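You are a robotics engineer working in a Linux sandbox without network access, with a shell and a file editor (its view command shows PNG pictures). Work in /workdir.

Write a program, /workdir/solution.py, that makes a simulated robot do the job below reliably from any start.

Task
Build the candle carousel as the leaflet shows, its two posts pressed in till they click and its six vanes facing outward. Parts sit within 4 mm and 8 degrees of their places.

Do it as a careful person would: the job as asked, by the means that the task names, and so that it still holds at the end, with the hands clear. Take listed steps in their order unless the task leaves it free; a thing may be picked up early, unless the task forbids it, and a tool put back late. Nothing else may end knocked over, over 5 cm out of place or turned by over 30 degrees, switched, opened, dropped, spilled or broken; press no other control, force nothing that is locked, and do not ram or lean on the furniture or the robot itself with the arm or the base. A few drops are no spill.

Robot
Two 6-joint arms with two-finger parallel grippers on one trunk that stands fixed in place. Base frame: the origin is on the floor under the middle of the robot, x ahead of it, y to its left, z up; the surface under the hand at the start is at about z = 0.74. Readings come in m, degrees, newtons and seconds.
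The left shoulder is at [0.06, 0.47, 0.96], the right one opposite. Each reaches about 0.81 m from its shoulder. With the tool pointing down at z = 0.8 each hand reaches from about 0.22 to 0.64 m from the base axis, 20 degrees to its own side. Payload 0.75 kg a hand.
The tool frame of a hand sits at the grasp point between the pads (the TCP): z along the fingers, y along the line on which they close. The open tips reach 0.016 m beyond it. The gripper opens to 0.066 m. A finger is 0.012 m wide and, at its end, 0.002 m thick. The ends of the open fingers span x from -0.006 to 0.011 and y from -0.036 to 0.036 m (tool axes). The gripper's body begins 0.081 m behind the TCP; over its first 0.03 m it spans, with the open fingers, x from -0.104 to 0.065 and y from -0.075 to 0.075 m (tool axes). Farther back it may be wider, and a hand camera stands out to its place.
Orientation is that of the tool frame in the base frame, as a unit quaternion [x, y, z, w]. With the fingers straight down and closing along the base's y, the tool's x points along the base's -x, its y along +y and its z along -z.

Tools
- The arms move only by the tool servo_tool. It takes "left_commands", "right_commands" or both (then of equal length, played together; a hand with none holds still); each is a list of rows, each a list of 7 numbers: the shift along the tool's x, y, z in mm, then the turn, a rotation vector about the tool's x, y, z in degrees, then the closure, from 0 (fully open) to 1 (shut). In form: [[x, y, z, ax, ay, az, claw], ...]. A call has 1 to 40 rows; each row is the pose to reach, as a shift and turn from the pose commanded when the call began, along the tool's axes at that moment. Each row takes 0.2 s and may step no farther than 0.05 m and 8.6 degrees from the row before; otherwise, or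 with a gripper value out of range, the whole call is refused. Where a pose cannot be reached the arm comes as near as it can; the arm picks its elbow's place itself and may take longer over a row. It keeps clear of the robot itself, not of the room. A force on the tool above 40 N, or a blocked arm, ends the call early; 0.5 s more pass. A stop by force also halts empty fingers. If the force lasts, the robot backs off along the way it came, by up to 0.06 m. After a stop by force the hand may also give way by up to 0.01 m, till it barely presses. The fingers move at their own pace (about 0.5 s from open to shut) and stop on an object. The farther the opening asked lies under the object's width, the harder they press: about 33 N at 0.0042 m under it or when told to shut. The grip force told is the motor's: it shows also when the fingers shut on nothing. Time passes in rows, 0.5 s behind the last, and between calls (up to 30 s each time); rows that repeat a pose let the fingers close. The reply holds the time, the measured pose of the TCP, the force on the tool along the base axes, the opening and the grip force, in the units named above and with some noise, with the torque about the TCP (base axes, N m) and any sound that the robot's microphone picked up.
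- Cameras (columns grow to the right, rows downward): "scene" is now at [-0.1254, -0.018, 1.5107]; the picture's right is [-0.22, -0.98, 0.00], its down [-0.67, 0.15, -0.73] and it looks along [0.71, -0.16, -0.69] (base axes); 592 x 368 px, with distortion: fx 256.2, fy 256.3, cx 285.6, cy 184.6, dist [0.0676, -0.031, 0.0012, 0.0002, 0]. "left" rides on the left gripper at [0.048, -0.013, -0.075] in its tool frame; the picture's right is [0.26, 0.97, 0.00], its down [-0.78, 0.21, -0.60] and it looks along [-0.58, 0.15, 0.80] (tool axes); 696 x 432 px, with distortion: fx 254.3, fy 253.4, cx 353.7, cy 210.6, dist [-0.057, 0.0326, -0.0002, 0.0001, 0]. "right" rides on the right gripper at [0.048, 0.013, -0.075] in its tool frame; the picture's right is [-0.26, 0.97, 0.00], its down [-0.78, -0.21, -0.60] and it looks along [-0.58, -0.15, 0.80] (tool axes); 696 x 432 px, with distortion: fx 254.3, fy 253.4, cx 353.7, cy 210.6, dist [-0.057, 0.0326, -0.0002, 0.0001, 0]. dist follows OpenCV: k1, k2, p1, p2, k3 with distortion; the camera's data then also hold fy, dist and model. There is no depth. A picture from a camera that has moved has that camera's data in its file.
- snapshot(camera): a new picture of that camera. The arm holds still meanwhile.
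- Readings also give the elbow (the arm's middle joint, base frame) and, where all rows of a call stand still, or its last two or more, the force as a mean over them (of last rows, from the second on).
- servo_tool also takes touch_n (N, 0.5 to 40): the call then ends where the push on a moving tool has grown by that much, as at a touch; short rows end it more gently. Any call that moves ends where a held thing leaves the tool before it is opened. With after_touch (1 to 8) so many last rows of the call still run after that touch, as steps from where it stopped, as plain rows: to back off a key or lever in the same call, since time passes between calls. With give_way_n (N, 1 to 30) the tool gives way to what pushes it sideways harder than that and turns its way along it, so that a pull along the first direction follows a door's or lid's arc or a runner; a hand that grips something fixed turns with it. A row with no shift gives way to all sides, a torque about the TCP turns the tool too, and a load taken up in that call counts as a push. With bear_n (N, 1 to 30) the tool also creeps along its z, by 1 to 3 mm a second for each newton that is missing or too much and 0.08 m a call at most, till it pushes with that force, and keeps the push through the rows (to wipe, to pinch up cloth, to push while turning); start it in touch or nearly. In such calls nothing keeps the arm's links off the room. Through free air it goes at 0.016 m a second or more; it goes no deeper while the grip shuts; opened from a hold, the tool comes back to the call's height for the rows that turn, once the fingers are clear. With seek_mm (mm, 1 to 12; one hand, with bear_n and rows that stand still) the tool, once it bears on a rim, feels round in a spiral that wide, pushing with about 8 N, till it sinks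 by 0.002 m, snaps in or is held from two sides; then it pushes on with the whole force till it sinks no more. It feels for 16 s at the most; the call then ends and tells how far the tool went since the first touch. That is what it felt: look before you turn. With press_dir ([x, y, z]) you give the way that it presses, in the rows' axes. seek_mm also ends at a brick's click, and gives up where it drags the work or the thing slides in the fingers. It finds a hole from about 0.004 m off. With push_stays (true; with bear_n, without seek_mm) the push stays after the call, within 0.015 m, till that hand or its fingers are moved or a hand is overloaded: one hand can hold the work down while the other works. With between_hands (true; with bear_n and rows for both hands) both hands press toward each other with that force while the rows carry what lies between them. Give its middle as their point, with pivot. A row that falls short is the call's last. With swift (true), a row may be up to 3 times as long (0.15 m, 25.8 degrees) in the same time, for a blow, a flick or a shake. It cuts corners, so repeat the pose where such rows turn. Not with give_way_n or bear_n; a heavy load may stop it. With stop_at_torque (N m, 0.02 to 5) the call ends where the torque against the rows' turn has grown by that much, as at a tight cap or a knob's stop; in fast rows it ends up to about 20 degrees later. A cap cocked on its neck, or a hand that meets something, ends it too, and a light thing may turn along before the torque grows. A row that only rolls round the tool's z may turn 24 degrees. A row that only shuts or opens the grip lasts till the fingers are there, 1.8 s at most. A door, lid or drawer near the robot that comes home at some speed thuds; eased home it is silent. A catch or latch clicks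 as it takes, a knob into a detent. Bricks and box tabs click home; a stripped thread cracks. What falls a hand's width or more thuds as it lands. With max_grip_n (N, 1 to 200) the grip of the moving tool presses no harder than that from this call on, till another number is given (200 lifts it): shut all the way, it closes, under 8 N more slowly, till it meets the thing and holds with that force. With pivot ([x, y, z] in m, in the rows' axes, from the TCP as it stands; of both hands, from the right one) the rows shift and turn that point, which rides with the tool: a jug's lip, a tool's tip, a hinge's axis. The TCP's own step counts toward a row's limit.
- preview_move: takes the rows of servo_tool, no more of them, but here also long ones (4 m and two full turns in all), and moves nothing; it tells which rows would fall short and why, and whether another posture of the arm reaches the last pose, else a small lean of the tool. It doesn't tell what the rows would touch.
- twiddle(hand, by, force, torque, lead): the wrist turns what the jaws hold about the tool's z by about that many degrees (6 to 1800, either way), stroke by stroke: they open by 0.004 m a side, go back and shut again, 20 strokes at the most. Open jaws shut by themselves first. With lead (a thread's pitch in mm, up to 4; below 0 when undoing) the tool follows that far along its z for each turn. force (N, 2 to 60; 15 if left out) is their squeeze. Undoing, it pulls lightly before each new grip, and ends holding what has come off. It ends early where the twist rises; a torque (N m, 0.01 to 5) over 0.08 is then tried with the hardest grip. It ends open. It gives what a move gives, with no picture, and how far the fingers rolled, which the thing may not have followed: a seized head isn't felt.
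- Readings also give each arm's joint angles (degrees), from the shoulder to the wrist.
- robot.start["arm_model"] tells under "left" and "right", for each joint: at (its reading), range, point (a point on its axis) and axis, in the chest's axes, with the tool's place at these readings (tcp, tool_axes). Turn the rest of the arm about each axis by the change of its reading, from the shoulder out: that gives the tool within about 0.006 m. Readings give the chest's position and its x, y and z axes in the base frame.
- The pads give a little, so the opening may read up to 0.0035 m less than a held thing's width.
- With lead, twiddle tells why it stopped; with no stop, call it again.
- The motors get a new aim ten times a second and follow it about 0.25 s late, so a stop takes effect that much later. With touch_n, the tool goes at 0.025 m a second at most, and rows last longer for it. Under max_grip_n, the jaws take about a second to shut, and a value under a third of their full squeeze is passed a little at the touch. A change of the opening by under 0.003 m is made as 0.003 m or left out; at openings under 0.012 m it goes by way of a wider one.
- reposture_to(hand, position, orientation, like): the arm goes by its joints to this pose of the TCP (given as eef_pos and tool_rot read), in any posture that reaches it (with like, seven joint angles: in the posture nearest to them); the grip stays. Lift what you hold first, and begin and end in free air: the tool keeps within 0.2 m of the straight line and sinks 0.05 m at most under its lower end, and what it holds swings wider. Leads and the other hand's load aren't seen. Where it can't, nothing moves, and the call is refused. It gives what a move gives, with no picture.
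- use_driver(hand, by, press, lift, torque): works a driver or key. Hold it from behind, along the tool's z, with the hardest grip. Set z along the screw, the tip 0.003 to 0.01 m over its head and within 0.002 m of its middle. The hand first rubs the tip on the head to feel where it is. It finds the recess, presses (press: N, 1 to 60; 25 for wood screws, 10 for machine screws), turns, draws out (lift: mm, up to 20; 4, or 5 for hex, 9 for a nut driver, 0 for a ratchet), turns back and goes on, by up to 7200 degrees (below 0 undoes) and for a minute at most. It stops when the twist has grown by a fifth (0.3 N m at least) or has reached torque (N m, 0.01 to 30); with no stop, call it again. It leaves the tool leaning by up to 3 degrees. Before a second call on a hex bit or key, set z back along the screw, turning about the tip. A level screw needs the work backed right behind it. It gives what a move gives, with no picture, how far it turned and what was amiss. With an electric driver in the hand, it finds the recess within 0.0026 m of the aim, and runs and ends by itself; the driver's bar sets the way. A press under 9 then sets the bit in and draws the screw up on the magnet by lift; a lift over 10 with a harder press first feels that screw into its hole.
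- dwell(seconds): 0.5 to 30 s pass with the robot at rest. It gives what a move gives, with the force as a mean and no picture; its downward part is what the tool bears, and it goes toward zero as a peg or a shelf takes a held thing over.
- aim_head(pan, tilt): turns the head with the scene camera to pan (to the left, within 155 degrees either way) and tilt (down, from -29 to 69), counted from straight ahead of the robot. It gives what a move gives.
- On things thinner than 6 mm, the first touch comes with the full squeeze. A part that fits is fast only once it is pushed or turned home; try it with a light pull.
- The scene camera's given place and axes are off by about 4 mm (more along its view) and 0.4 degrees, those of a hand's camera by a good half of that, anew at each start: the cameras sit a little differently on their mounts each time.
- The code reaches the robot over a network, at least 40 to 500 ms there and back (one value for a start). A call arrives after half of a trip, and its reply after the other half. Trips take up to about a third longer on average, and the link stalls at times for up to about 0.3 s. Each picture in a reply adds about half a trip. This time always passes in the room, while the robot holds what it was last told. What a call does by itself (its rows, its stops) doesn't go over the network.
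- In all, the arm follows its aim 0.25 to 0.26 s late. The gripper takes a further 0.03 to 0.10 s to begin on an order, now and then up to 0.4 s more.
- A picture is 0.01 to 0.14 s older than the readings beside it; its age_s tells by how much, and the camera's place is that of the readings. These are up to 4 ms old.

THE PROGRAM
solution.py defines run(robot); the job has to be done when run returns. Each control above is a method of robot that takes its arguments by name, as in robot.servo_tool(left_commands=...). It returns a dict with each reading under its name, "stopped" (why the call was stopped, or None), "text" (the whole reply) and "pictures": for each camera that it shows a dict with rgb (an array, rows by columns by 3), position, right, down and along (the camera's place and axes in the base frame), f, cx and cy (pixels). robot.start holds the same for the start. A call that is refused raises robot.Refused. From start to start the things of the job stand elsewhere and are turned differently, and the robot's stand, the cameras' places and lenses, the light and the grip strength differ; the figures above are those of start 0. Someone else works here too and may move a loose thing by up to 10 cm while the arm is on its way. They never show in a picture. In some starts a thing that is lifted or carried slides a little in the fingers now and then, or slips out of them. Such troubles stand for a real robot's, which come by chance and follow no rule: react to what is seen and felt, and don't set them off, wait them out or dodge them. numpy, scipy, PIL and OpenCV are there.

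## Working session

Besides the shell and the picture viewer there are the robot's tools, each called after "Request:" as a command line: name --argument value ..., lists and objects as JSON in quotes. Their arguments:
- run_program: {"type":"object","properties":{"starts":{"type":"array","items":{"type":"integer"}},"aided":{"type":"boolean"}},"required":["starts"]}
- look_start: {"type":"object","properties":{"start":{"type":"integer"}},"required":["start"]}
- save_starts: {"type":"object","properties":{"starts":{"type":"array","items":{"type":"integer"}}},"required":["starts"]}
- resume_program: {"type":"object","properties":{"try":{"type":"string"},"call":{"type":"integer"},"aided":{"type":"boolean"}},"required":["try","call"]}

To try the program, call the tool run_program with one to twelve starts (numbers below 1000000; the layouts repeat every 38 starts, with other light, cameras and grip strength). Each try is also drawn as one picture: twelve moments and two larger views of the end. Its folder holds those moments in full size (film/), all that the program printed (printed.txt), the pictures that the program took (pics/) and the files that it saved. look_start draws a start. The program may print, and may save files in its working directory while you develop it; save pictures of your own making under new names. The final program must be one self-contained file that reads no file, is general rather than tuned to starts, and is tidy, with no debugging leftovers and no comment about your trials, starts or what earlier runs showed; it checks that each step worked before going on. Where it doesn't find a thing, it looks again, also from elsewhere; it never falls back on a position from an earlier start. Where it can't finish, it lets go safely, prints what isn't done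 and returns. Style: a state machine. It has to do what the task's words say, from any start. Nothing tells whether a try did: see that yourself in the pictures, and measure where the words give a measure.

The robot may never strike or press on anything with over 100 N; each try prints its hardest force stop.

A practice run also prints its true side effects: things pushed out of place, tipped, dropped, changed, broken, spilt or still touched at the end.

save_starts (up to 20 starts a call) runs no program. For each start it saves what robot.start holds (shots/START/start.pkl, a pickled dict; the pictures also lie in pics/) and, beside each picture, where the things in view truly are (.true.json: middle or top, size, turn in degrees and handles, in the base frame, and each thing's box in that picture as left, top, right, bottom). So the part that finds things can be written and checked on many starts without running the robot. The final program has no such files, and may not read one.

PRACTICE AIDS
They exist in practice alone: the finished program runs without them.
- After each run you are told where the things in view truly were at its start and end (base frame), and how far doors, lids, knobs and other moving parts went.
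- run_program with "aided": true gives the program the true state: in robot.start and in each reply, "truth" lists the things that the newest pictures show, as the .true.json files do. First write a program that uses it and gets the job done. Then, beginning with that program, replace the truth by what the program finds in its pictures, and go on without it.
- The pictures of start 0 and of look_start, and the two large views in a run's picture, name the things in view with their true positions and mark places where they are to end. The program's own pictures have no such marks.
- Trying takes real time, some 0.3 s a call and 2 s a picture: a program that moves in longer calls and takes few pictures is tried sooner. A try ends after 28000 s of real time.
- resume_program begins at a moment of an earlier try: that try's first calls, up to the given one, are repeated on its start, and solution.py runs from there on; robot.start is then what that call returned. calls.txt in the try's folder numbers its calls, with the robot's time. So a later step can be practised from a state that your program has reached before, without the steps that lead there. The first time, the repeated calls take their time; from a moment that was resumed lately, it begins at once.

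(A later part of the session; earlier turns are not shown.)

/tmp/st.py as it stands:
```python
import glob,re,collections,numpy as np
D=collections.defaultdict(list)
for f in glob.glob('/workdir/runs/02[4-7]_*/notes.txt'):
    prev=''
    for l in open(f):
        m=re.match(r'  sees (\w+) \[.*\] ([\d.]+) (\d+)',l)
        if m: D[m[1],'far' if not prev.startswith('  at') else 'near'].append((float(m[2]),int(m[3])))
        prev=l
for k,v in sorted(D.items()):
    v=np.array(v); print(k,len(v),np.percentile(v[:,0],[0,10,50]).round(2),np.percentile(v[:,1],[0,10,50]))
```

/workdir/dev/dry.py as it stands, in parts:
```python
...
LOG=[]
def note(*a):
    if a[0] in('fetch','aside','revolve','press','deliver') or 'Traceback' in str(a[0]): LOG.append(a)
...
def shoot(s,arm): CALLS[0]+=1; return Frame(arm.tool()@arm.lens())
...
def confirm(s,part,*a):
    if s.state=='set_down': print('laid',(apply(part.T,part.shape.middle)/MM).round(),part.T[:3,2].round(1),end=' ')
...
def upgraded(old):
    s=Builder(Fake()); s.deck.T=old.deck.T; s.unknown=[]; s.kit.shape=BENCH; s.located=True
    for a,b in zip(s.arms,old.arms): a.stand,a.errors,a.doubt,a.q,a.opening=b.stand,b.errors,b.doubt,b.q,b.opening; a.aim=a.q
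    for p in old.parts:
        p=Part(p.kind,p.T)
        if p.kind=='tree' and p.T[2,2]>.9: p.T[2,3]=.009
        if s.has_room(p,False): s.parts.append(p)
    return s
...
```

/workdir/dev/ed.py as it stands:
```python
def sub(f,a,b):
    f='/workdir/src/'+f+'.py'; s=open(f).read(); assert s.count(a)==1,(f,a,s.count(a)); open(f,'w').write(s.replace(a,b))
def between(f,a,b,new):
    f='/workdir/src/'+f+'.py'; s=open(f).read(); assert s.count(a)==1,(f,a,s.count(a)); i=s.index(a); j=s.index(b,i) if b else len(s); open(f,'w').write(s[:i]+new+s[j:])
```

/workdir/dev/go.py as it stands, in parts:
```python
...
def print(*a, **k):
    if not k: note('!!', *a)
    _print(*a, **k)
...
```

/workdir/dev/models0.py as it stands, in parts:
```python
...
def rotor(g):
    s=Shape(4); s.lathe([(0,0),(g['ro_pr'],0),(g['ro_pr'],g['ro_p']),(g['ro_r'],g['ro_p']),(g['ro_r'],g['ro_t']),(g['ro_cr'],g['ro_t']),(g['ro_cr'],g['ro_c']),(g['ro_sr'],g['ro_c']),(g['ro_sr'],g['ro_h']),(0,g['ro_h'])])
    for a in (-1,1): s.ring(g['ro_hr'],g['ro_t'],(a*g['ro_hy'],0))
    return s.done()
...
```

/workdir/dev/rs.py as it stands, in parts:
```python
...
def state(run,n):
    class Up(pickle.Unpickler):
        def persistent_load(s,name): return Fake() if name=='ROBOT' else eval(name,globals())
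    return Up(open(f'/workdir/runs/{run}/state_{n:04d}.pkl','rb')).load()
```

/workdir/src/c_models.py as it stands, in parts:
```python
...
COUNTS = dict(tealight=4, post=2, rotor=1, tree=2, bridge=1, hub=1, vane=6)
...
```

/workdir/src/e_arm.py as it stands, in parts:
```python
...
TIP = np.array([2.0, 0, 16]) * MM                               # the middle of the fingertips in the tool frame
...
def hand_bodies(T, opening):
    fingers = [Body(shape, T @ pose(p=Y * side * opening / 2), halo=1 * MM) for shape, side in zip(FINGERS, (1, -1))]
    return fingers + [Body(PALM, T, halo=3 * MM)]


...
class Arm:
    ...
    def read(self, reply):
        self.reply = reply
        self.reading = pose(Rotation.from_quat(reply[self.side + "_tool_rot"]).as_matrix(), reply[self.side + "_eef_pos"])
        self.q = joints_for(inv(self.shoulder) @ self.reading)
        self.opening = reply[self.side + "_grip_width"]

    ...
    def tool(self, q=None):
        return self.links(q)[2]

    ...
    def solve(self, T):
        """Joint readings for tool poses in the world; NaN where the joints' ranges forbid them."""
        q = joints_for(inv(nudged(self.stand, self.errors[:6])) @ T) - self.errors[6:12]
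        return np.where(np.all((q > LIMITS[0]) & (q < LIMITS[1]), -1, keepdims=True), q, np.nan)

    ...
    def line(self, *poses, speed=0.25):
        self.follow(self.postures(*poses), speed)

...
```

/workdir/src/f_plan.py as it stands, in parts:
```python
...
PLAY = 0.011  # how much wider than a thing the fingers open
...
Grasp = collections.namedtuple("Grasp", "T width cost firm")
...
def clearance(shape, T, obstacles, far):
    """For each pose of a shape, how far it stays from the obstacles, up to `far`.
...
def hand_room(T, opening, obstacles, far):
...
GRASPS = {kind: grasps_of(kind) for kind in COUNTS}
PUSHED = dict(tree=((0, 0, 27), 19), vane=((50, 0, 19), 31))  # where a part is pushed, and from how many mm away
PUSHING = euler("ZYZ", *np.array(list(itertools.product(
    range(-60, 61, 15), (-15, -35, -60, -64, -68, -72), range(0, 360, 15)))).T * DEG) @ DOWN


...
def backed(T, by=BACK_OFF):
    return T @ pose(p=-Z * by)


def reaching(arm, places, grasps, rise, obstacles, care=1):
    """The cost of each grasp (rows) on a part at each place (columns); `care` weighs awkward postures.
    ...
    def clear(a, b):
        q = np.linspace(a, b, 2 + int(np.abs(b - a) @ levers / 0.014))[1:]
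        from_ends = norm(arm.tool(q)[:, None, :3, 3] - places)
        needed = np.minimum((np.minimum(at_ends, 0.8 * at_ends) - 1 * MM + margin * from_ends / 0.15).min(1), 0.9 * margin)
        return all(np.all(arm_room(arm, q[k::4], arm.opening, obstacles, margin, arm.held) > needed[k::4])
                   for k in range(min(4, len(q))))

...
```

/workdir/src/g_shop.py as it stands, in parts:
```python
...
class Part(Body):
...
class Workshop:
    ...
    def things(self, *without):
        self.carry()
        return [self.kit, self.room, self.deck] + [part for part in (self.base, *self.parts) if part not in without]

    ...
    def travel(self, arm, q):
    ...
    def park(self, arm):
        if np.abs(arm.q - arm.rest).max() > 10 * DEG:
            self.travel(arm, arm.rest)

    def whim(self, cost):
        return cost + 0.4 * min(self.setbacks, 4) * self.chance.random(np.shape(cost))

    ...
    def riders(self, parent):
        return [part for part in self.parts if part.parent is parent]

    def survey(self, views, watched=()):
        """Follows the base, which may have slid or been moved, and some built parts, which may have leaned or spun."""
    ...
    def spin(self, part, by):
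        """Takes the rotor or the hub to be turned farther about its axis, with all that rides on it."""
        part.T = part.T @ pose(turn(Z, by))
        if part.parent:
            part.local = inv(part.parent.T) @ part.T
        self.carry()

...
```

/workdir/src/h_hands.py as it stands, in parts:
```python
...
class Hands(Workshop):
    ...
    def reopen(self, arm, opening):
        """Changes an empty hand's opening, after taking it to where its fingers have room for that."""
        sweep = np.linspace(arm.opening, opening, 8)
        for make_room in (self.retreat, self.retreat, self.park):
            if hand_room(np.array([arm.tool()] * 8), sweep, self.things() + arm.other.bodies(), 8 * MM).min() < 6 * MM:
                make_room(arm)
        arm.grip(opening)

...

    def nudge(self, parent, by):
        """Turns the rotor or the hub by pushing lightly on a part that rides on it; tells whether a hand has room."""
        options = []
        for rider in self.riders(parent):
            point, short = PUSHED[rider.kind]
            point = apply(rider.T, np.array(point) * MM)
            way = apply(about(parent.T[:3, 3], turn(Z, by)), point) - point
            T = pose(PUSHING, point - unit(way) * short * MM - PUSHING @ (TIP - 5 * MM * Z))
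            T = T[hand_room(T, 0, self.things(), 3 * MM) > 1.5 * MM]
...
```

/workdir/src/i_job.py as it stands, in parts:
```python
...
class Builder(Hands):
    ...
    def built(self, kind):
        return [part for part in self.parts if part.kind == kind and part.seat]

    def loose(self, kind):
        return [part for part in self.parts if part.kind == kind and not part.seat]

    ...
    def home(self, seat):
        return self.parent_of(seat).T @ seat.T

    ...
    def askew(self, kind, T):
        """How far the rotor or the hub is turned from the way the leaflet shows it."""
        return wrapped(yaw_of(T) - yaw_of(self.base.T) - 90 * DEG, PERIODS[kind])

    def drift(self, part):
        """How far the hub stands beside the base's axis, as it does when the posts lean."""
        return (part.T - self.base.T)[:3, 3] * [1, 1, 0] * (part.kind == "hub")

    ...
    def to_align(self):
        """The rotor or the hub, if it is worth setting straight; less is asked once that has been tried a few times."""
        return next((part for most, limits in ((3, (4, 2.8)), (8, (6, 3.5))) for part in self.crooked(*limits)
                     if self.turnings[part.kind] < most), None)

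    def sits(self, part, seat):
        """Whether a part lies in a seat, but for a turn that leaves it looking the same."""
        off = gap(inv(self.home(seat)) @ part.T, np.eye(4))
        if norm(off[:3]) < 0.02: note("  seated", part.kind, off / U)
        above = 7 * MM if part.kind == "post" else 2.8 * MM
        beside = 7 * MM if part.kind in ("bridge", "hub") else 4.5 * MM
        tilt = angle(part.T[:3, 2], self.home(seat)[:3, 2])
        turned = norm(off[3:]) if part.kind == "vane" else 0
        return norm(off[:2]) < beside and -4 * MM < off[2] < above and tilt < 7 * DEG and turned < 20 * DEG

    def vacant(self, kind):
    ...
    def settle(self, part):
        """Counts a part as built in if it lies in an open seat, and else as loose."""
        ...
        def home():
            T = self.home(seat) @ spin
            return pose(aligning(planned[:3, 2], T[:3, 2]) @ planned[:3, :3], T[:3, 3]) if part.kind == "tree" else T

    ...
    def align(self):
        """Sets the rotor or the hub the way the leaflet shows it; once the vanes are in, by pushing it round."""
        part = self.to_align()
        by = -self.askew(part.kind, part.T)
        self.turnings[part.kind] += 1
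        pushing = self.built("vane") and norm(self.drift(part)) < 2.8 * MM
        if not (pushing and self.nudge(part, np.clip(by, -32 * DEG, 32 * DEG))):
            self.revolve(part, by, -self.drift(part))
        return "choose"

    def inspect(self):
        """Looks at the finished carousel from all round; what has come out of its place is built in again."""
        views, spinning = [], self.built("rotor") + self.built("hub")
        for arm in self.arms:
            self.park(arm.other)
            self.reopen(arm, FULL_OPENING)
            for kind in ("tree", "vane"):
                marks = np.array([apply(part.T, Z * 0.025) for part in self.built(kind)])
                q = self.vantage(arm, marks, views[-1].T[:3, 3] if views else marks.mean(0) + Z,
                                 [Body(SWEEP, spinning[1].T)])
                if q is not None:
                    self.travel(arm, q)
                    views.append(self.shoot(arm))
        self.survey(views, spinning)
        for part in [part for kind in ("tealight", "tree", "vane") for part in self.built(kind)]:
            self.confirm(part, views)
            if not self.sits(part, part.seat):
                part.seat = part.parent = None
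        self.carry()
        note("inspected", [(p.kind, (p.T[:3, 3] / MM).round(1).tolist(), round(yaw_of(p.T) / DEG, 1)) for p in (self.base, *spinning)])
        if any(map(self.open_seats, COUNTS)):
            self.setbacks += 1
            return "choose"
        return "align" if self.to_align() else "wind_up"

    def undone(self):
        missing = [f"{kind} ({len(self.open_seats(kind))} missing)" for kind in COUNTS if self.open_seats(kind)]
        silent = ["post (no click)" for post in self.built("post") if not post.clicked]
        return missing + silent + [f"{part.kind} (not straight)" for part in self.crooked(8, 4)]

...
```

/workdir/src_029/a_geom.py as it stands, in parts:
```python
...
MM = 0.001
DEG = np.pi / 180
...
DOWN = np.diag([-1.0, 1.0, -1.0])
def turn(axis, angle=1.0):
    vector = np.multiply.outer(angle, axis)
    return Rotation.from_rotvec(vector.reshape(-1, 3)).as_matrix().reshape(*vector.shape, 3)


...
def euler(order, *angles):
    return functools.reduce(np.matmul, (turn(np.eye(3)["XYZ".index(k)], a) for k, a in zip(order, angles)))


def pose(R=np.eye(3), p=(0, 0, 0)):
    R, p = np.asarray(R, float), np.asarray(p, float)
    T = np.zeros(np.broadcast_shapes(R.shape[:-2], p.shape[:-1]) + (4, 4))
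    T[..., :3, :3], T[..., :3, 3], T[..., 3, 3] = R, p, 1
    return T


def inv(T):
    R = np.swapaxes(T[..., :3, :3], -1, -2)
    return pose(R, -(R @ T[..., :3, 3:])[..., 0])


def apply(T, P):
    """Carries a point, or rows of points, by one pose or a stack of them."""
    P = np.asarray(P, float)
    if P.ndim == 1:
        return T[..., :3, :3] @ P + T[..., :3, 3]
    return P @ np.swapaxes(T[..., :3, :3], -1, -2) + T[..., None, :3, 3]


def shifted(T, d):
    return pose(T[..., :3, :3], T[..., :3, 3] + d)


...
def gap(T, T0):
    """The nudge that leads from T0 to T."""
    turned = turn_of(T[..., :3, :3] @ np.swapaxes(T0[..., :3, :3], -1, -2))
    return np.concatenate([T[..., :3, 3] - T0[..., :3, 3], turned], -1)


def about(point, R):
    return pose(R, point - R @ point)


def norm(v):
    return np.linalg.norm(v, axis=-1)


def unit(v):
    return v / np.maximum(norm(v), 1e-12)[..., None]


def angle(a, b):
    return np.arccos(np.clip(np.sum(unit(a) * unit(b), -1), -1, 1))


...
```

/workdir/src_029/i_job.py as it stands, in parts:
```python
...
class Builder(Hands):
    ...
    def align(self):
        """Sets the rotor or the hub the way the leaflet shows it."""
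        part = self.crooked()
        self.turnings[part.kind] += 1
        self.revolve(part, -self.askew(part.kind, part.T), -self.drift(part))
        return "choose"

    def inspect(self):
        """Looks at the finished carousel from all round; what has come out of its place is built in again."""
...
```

```bash
cd /workdir; cat > /tmp/e1.py <<'EOF'
exec(open('/workdir/dev/ed.py').read())
sub('f_plan', '''PUSHED = dict(tree=((0, 0, 27), 19), vane=((50, 0, 19), 31))  # where a part is pushed, and from how many mm away
PUSHING = euler("ZYZ", *np.array(list(itertools.product(
    range(-60, 61, 15), (-15, -35, -60, -64, -68, -72), range(0, 360, 15)))).T * DEG) @ DOWN
''', '''NOTCH = 0.009  # the opening with which the fingertips push a tree along
PUSHING = euler("ZYZ", *np.array(list(itertools.product(
    range(-70, 71, 10), range(-84, -47, 4), range(0, 360, 15)))).T * DEG) @ DOWN
''')
between('h_hands', '    def nudge(self, parent, by):', None, '''    def nudge(self, rotor, by):
        """Turns the rotor under the vanes, by pushing a tree along with the fingertips; tells whether a hand has room."""
        options = []
        for tree, height in itertools.product(self.riders(rotor), (0.022, 0.034)):
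            point = apply(tree.T, Z * height)
            way = apply(about(rotor.T[:3, 3], turn(Z, by)), point) - point
            T = pose(PUSHING, point - unit(way) * 0.019 - PUSHING @ TIP)
            T = T[hand_room(T, NOTCH, self.things(), 3 * MM) > 1.5 * MM]
            for arm in self.arms if len(T) else ():
                ways = Grasp(T, np.full(len(T), NOTCH - PLAY), None, None)
                cost = reaching(arm, np.eye(4)[None], ways, way + 0.01 * unit(way), self.things(tree))[:, 0]
                cost = self.whim(cost + 6 * np.abs(T[:, :3, 1] @ unit(way)) + 2 * np.abs(T[:, 2, 1]))
                options.append((cost.min(), arm, tree, T[np.argmin(cost)], unit(way)))
        cost, arm, tree, start, way = min(options, key=lambda option: option[0], default=[np.inf] * 5)
        if not np.isfinite(cost):
            return False
        note("revolve", rotor.kind, by / DEG, 1, arm.side, "push", cost, apply(start, TIP) / MM, start[:3, 2], start[:3, 1], way)
        steps, aimed = np.outer(np.arange(0, 0.05, 0.0005), way), about(rotor.T[:3, 3], turn(Z, by)) @ tree.T
        touching = clearance(tree.shape, shifted(aimed, -steps), hand_bodies(start, NOTCH)[:2], MM) < -1 * MM
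        end = shifted(start, steps[np.argmax(touching)] + 1 * MM * way)
        self.park(arm.other)
        self.reopen(arm, NOTCH)
        arm.venture = start
        self.travel(arm, arm.solve(backed(start)))
        for T in (backed(start, 0.015), start, end):
            self.shoot(arm)
            arm.line(T, speed=0.1)
            note("  shove", apply(arm.tool() - T, TIP) / MM)
        self.spin(rotor, by)
        arm.line(start, backed(start), speed=0.2)
        return True
''')
sub('i_job', '''        """Sets the rotor or the hub the way the leaflet shows it; once the vanes are in, by pushing it round."""
        part = self.to_align()
        by = -self.askew(part.kind, part.T)
        self.turnings[part.kind] += 1
        pushing = self.built("vane") and norm(self.drift(part)) < 2.8 * MM
        if not (pushing and self.nudge(part, np.clip(by, -32 * DEG, 32 * DEG))):
''', '''        """Sets the rotor or the hub the way the leaflet shows it."""
        part = self.to_align()
        by = -self.askew(part.kind, part.T)
        self.turnings[part.kind] += 1
        covered = part.kind == "rotor" and self.built("vane")
        if not (covered and self.nudge(part, np.clip(by, -35 * DEG, 35 * DEG))):
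''')
sub('i_job', '''    def sits(self, part, seat):
        """Whether a part lies in a seat, but for a turn that leaves it looking the same."""
        off = gap(inv(self.home(seat)) @ part.T, np.eye(4))
        if norm(off[:3]) < 0.02: note("  seated", part.kind, off / U)
        above = 7 * MM if part.kind == "post" else 2.8 * MM
        beside = 7 * MM if part.kind in ("bridge", "hub") else 4.5 * MM
        tilt = angle(part.T[:3, 2], self.home(seat)[:3, 2])
        turned = norm(off[3:]) if part.kind == "vane" else 0
        return norm(off[:2]) < beside and -4 * MM < off[2] < above and tilt < 7 * DEG and turned < 20 * DEG
''', '''    def sits(self, part, seat, leeway=1.0):
        """Whether a part lies in a seat, but for a turn that leaves it looking the same."""
        off = gap(inv(self.home(seat)) @ part.T, np.eye(4)) / leeway
        if norm(off[:3]) < 0.02: note("  seated", part.kind, off / U * leeway)
        above = 7 * MM if part.kind == "post" else 3.2 * MM
        beside = 7 * MM if part.kind in ("bridge", "hub") else 4.5 * MM
        tilt = angle(part.T[:3, 2], self.home(seat)[:3, 2]) / leeway
        turned = norm(off[3:]) if part.kind == "vane" else 0
        return norm(off[:2]) < beside and -4 * MM < off[2] < above and tilt < 7 * DEG and turned < 20 * DEG
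''')
sub('i_job', '''        self.survey(views, spinning)
        for part in [part for kind in ("tealight", "tree", "vane") for part in self.built(kind)]:
            self.confirm(part, views)
            if not self.sits(part, part.seat):
''', '''        for part in self.built("tree") + self.built("vane"):
            part.local = part.seat.T
        self.survey(views, spinning)
        for part in [part for kind in ("tealight", "tree", "vane") for part in self.built(kind)]:
            self.confirm(part, views)
            if not self.sits(part, part.seat, 1.4):
''')
EOF
python /tmp/e1.py; cat > dev/cfg.py <<'EOF'
FROM = None
STOP = lambda shop: shop.setbacks > 7
def PREP(shop): pass
EOF
cat dev/dry.py; cat dev/rs.py; ls; ls tries 2>/dev/null | tail -15
```

```text
"""dry.py RUN N [x y]: the state machine from a saved state with a perfect robot and no pictures; optionally moves a tealight"""
exec(open('dev/rs.py').read())
import traceback
LOG=[]
def note(*a):
    if a[0] in('fetch','aside','revolve','press','deliver') or 'Traceback' in str(a[0]): LOG.append(a)
def checkpoint(s):
    for a in LOG:
        if a[0]=='fetch': print('\n%s %s %.1f'%(a[1],a[2][0],a[3]),np.rint(a[5]).astype(int),a[7].round(1),end=' ')
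        elif a[0]=='deliver': print('d%.1f/%.1f'%a[1:3],end=' ')
        elif a[0]=='revolve': print('rev %d*%s %s %s %.1f'%(a[2],a[3],a[4][0],a[5],a[6]),end=' ')
        elif a[0]=='press': print('press %.1f'%a[2],end=' ')
        else: print(*a,end=' ')
    LOG.clear(); sys.stdout.flush()
    if s.setbacks>5: s.state=None
CALLS=[0]
class Fake(Fake):
    def dwell(s,**k): pass
def send(arm,goals):
    q=arm.q
    for aim in goals:
        for _ in range(3): q=np.clip(q,aim-lead(q,1),aim-lead(q,-1))
    arm.aim=np.array(goals[-1]); arm.q=q; CALLS[0]+=1
def grip(arm,opening,force=200):
    arm.claw=float(np.clip(1-opening/FULL_OPENING,0,1)); arm.opening=opening; CALLS[0]+=1
    if opening==0 and S.state not in('click','align'): arm.opening=S.w-.001
def bear(arm,force): arm.clicks+=norm(force)>15; arm.reply={arm.side+'_mean force':0}
Arm.send,Arm.grip,Arm.bear=send,grip,bear; Arm.relax=lambda arm:None
_close=Hands.close_on
def close_on(s,arm,part,G,width): s.w=width; return _close(s,arm,part,G,width)
Hands.close_on=close_on
def refit(s,parts,*a,**k):
    for p in parts: p.prior=p.T
    return [(1,100)]*len(parts)
def shoot(s,arm): CALLS[0]+=1; return Frame(arm.tool()@arm.lens())
Workshop.shoot=shoot; Workshop.refit=refit; Workshop.find_spin=lambda *a:None; Workshop.feel=lambda s,*a:(s.carry(),1)[1]
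def push_home(s,arm,look,home,within): arm.line(home()@inv(arm.held.grasp)); return 0
Hands.push_home=push_home
def confirm(s,part,*a):
    if s.state=='set_down': print('laid',(apply(part.T,part.shape.middle)/MM).round(),part.T[:3,2].round(1),end=' ')
Hands.confirm=confirm
def upgraded(old):
    s=Builder(Fake()); s.deck.T=old.deck.T; s.unknown=[]; s.kit.shape=BENCH; s.located=True
    for a,b in zip(s.arms,old.arms): a.stand,a.errors,a.doubt,a.q,a.opening=b.stand,b.errors,b.doubt,b.q,b.opening; a.aim=a.q
    for p in old.parts:
        p=Part(p.kind,p.T)
        if p.kind=='tree' and p.T[2,2]>.9: p.T[2,3]=.009
        if s.has_room(p,False): s.parts.append(p)
    return s
if sys.argv[0].endswith('dry.py'):
    S=upgraded(state(sys.argv[1],int(sys.argv[2]))); t=time.time()
    if len(sys.argv)>3:
        S.loose('tealight')[-1].T=pose(p=(float(sys.argv[3])*MM,float(sys.argv[4])*MM,0))
    def take_stock(s): s.setbacks=9; print('\nmissing',s.kind); return 'choose'
    Builder.take_stock=take_stock
    S.run(); pickle.dump([(p.kind,p.T) for p in S.parts],open('/tmp/dry.pkl','wb')); print('calls',CALLS,'cpu %.0f'%(time.time()-t))
"""offline access to a saved state: s=state(run,n)"""
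import sys; __name__='p'; exec(open('dev/p1.py').read())
def state(run,n):
    class Up(pickle.Unpickler):
        def persistent_load(s,name): return Fake() if name=='ROBOT' else eval(name,globals())
    return Up(open(f'/workdir/runs/{run}/state_{n:04d}.pkl','rb')).load()
dev
dump.py
dump2.py
pics
runs
shots
solution.py
src
src_027
src_029
start0
```

```bash
cd /workdir; export OMP_NUM_THREADS=1; ls runs | tail -12; ls runs/029_start84 | grep state | tail -3; cat > /tmp/t1.py <<'EOF'
import sys,pickle
sys.argv=['x']
exec(open('/workdir/dev/dry.py').read())
import glob
for run in ('029_start84','029_start90','029_start41'):
    n=int(sorted(glob.glob(f'/workdir/runs/{run}/state_*.pkl'))[0][-8:-4])
    ns=[int(f[-8:-4]) for f in sorted(glob.glob(f'/workdir/runs/{run}/state_*.pkl'))]
    old=state(run,ns[-1])
    for a in (25,-25,12,-50,80):
        S=upgraded(old); S.parts=[Part(p.kind,p.T) for p in old.parts]
        S.base.T=old.base.T
        for kind in COUNTS:
            for p in S.loose(kind): S.settle(p)
        rotor=S.built('rotor')[0]; S.spin(rotor,a*DEG-S.askew('rotor',rotor.T)); S.state='align'
        t=time.time(); LOG.clear()
        try: ok=S.nudge(rotor,np.clip(-a,-35,35)*DEG)
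        except Trouble as e: ok=str(e)
        print(run,a,ok,[(x[4],round(x[6],1),x[7].round(),x[8].round(2),x[9].round(2),x[10].round(2)) for x in LOG],'%.0fs'%(time.time()-t),len(S.built('vane')),flush=True)
EOF
timeout 560 python /tmp/t1.py 2>&1 | cut -c1-260 | head -30
```

```text
028_start52
029_start38
029_start40
029_start41
029_start43
029_start55
029_start57
029_start64
029_start69
029_start84
029_start90
030_start40
state_1102.pkl
state_1114.pkl
state_1117.pkl
029_start84 25 True [('left', np.float64(2.6), array([-30.,  24.,  45.]), array([ 0.87,  0.  , -0.5 ]), array([ 0.25, -0.87,  0.43]), array([0.96, 0.28, 0.  ]))] 7s 6
029_start84 -25 True [('left', np.float64(3.2), array([-26., -21.,  57.]), array([ 0.94, -0.17, -0.31]), array([0.17, 0.98, 0.  ]), array([ 0.99, -0.13,  0.  ]))] 7s 6
029_start84 12 True [('right', np.float64(2.7), array([-24.,  28.,  45.]), array([ 0.81, -0.3 , -0.5 ]), array([ 0.09, -0.79,  0.61]), array([ 0.98,  0.17, -0.  ]))] 7s 6
029_start84 -50 True [('right', np.float64(2.8), array([-35.,  -8.,  57.]), array([ 0.89, -0.33, -0.31]), array([0.41, 0.88, 0.25]), array([ 0.89, -0.46,  0.  ]))] 7s 6
029_start84 80 True [('left', np.float64(4.2), array([-34., -10.,  45.]), array([ 0.89, -0.16, -0.44]), array([ 0.37, -0.33,  0.87]), array([0.41, 0.91, 0.  ]))] 5s 6
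029_start90 25 True [('right', np.float64(2.3), array([-32.,  27.,  57.]), array([ 0.89,  0.16, -0.44]), array([ 0.17, -0.98, -0.  ]), array([0.97, 0.22, 0.  ]))] 6s 6
029_start90 -25 True [('right', np.float64(3.1), array([-32., -18.,  45.]), array([ 0.85,  0.15, -0.5 ]), array([-0.23, -0.76, -0.61]), array([ 0.98, -0.19,  0.  ]))] 6s 6
029_start90 12 True [('right', np.float64(2.4), array([-27.,  31.,  57.]), array([ 0.89,  0.16, -0.44]), array([ 0.17, -0.98, -0.  ]), array([ 0.99,  0.11, -0.  ]))] 5s 6
029_start90 -50 True [('right', np.float64(2.6), array([-39.,  -4.,  45.]), array([ 0.87,  0.  , -0.5 ]), array([-0.35, -0.71, -0.61]), array([ 0.86, -0.52,  0.  ]))] 6s 6
029_start90 80 True [('left', np.float64(4.2), array([-38.,  -8.,  45.]), array([ 0.84,  0.31, -0.44]), array([ 0.53, -0.56,  0.64]), array([0.45, 0.89, 0.  ]))] 7s 6
029_start41 25 True [('right', np.float64(3.5), array([-28.,  21.,  57.]), array([ 0.89,  0.16, -0.44]), array([ 0.17, -0.98, -0.  ]), array([0.97, 0.23, 0.  ]))] 5s 6
029_start41 -25 True [('right', np.float64(3.8), array([-28., -22.,  57.]), array([ 0.84, -0.31, -0.44]), array([-0.09, -0.89,  0.45]), array([ 0.98, -0.21,  0.  ]))] 5s 6
029_start41 12 True [('right', np.float64(2.8), array([-22.,  26.,  45.]), array([ 0.81, -0.3 , -0.5 ]), array([ 0.09, -0.79,  0.61]), array([ 0.99,  0.11, -0.  ]))] 5s 6
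029_start41 -50 True [('right', np.float64(3.4), array([-35.,  -8.,  45.]), array([ 0.89, -0.16, -0.44]), array([-0.43, -0.64, -0.64]), array([ 0.85, -0.53,  0.  ]))] 5s 6
029_start41 80 True [('right', np.float64(4.4), array([-34., -12.,  45.]), array([ 0.87, -0.32, -0.37]), array([ 0.35, -0.13,  0.93]), array([0.45, 0.89, 0.  ]))] 5s 6
```

```bash
cd /workdir; cat dev/go.py dev/build.py; cat dev/spy.py; cat dev/nv.py; cat dev/st.py
```

```text
def note(*a):
    with open('notes.txt', 'a') as f: print(*[f'{x:.3f}' if isinstance(x, float) else x for x in a], file=f)
_print = print
def print(*a, **k):
    if not k: note('!!', *a)
    _print(*a, **k)
def checkpoint(shop):
    dump(shop); note(f'== {shop.state} n={shop.robot.n} t={shop.robot.t} cpu={time.process_time():.0f}')
    if STOP(shop): shop.state = None
def run(robot):
    try:
        robot = Spy(robot); shop = restore(robot, *FROM) if FROM else Builder(robot)
        if FROM: PREP(shop)
        shop.run()
    except Exception: traceback.print_exc(file=__import__('sys').stdout)
    finish(robot); note('peak MB', __import__('resource').getrusage(0).ru_maxrss // 1024)
import sys,glob
s=''.join(open(f).read().rstrip('\n')+'\n\n\n' for f in sorted(glob.glob('/workdir/src/[a-z]*_*.py'))).rstrip('\n')+'\n'
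for a in sys.argv[1:]: s+='\n\n'+open(f'/workdir/dev/{a}.py').read()
open('/workdir/solution.py','w').write(s); compile(s,'s','exec'); print(len(s.splitlines()),'lines')
import pickle, time, os, traceback, copy
np.set_printoptions(precision=2, suppress=True, linewidth=200)
U = np.array([MM] * 3 + [DEG] * 3)
class Spy:
    """dev: logs every call"""
    def __init__(s, robot):
        s.r, s.start, s.n, s.log, s.Refused, s.t, s.truth = robot, robot.start, 0, [], robot.Refused, 0, robot.start.get('truth')
    def __getattr__(s, name):
        if name.startswith('__'): raise AttributeError(name)
        def call(**kw):
            out = getattr(s.r, name)(**kw); s.n += 1; s.t = out.get('time_s', s.t)
            if out.get('truth'): s.truth = out['truth']
            s.log.append((s.n, name, kw, {k: v for k, v in out.items() if k not in ('pictures',)}))
            extra = [l for l in out['text'].split('\n') if l and l.split(':')[0].replace('left_', '').replace('right_', '') not in
                     ('time_s', 'eef_pos', 'tool_rot', 'contact_force', 'wrist_torque', 'grip_width', 'grasp_force', 'joint angles', 'elbow', 'mean force', 'chest position', 'chest axes', 'head pan, tilt') and 'allow a turn' not in l and not l.startswith('stops so far')]
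            if extra and name != 'snapshot': note(f'   [{s.n}] {name}:', ' | '.join(extra)[:400])
            return out
        return call
def overlay(v, bodies, others=(), s=2, crop=None, flip=True):
    im = cv2.resize(v.rgb[..., ::-1], None, fx=s, fy=s, interpolation=cv2.INTER_CUBIC)
    for b in bodies:
        _, P, t, w = v.edges_of(b, (*bodies, *others))
        for (u, vv), ww in zip((v.project(P)[0] + .5) * s - .5, w): cv2.circle(im, (int(u * 16), int(vv * 16)), 16 if s > 1.5 else 10, (255, 0, 255) if ww > .5 else (255, 100, 0), -1, cv2.LINE_AA, 4)
    if crop is not None:
        c, r = crop; c = np.clip(np.array(c), r, v.size - r); im = im[int((c[1] - r) * s):int((c[1] + r) * s), int((c[0] - r) * s):int((c[0] + r) * s)]
    return im[::-1, ::-1].copy() if flip else im
SHOTS = {}
_shoot = Workshop.shoot
def shoot(self, arm):
    v = _shoot(self, arm); v.n = self.robot.n
    SHOTS[v.n] = dict(side=arm.side, T=v.T.copy(), q=arm.q.copy(), tool=arm.tool(), opening=arm.opening, parts=[(p.kind, p.T.copy()) for p in self.parts],
                      screens=[([*FINGERS, PALM, UPPER_ARM, FOREARM, DECK].index(b.shape), b.T.copy(), b.halo) for b in v.screens])
    return v
Workshop.shoot = shoot
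def named():
    out = {id(v): k for k, v in globals().items() if isinstance(v, (Shape, type)) and not k.startswith('_')}
    out.update({id(v): f'SHAPES[{k!r}]' for k, v in SHAPES.items()}); out.update({id(v): f'FINGERS[{k}]' for k, v in enumerate(FINGERS)})
    return out
def dump(shop):
    names = named()
    class Pk(pickle.Pickler):
        def persistent_id(s, o):
            if o is shop.robot: return 'ROBOT'
            if isinstance(o, View): return 'None'
            if isinstance(o, dict) and 'pictures' in o: return repr({k: v for k, v in o.items() if k not in ('pictures', 'truth')}).replace('array', 'np.array')
            return names.get(id(o))
    with open(f'state_{shop.robot.n:04d}.pkl', 'wb') as f: Pk(f).dump(shop)
def restore(robot, run, n):
    class Up(pickle.Unpickler):
        def persistent_load(s, name): return robot if name == 'ROBOT' else eval(name, globals())
    robot.n = n
    robot.start = dict(robot.start, pictures=pickle.load(open(f'/workdir/shots/{int(run.split("start")[1]) % 38}/start.pkl', 'rb'))['pictures'])
    return Up(open(f'/workdir/runs/{run}/state_{n:04d}.pkl', 'rb')).load()
def finish(robot):
    pickle.dump(dict(calls=robot.log, shots=SHOTS), open('log.pkl', 'wb'))
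"""nv.py RUN A B [-v]: the notes between the checkpoints of calls A and B, shortened"""
import sys,re,numpy as np
run,a,b=sys.argv[1],int(sys.argv[2]),int(sys.argv[3]); v='-v' in sys.argv; n=0; out=[]; insp=False
for l in open(f'/workdir/runs/{run}/notes.txt'):
    l=l.rstrip(); m=re.match(r'== (\w+) n=(\d+)',l)
    if m:
        n=int(m[2]); insp=m[1]=='inspect'
        if a<=n<=b and m[1] not in('choose','deliver','build_in'): out.append(f'\n#{n} {m[1]}:')
        continue
    if not a<=n<b or l.startswith("[('"): continue
    k=l.split()[0] if l.split() else ''
    if not v and k in('at','sees','deliver','meet'): continue
    if not v and (k=='rests' and insp or k=='seated' and insp): continue
    l=re.sub(r'-?\d+\.\d*(e-?\d+)?',lambda m:('%.2f' if k in('holds','sees') and 0<abs(float(m[0]))<1 else '%.1f')%float(m[0]) if not 0<float(m[0])<.05 or k not in('closed','holds') else '%.0fmm'%(1000*float(m[0])),l)
    l=re.sub(r' +',' ',l).replace('[ ','[').replace(' ]',']').replace('.0 ',' ').replace('.0]',']').replace('-0 ','0 ').replace('-0]','0]')
    g=re.findall(r'\[[^\]]*\]',l)
    if not v:
        if k=='peck': l=' p'+g[0]+('' if '-3.5 [' in l[:16] else '^')
        elif k=='coax': l=' coax'+g[0]
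        elif k=='push': l=' push'+g[0]+g[1]
        elif k=='above': l=' above '+l.split()[1]+' '+''.join(g[1:])
        elif 'out of reach' in l: l=' OOR'
        elif k=='seated': l=' seat'+g[0]
        elif k=='holds': l=' h'+l.split()[1]
        elif k=='fetch': l=l[:l.index('[')]+g[0]+g[1]+g[3]
        elif k=='closed': l=' closed '+l.split()[1]
        elif k=='rests': l=' rests'+g[1]+' m'+l.split(']')[1].split('[')[0]+' b'+'[%s %s %s]'%tuple(np.array(g[-1][1:-1].split())[[0,1,5]])
        elif k=='bear': l=' b'+l.split()[1]+g[0]+g[1].split()[-1]
    out.append(l if k in('peck','coax','push','bear','closed','holds','at') and not v else '\n'+l if k in('!!','press') or v else ' |'+l)
print(''.join(out))
"""st.py PREFIX: pecks per insertion and troubles, by kind"""
import glob,re,sys,collections
P=collections.defaultdict(list); TR=collections.Counter()
for f in sorted(glob.glob(f'/workdir/runs/{sys.argv[1]}*/notes.txt')):
    kind=None; n=0; st=None; bad=None
    for l in open(f):
        if l.startswith('fetch'): kind=l.split()[1]
        if l.startswith('  peck'): n+=1
        if l.startswith('!!'): bad=l[3:].strip(); TR[re.sub(r'left|right','*',bad)[:70]]+=1
        if l.startswith('=='):
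            if st=='build_in': P[kind].append(f'{n}{"x" if bad else ""}')
            st=l.split()[1]; n=0; bad=None
for k,v in P.items(): print(k,' '.join(v))
for k,v in TR.most_common(): print(v,k)
```

```bash
cd /workdir; export OMP_NUM_THREADS=1; ls runs/029_start84 | grep state | head -3; timeout 500 python dev/dry.py 029_start84 $(ls runs/029_start84 | grep state | sed -n 4p | sed 's/state_0*//; s/.pkl//') 2>&1 | cut -c1-200 | tail -25
```

```text
state_0000.pkl
state_0004.pkl
state_0043.pkl

tealight l 0.7 [0 0 9] [-0.3 -0.1 -1. ] d0.0/inf 
tealight r 1.1 [0 0 9] [ 0.2  0.5 -0.9] d0.1/inf 
tealight l inf [1 0 9] [-0.6 -0.5 -0.6] aside post left 2.102008816419629 [100.73 320.81   3.9 ] [-0.   -5.91 83.96] [-0.   -0.98 -0.17] laid [-140.  135.    7.] [-0.1  1.  -0. ] 
tealight l 2.5 [0 1 9] [ 0.3 -0.5 -0.8] d0.3/inf 
missing tealight
calls [89] cpu 10
```

```bash
cd /workdir; cat > dev/cfg.py <<'EOF'
FROM = None
def PREP(shop): pass
TESTED = []
def STOP(shop):
    if shop.state == 'wind_up' and not TESTED and not shop.undone() and shop.robot.n % 2 and shop.robot.n < 1400:
        TESTED.append(1); a = 22 if shop.robot.n % 4 == 1 else -22
        try: note('TEST', a, shop.nudge(shop.built('rotor')[0], a * DEG))
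        except Trouble as e: note('!! test', e)
        shop.state = 'inspect'
    return shop.setbacks > 7
EOF
python dev/build.py spy go cfg; cp -r src src_031
```

```text
2587 lines
```

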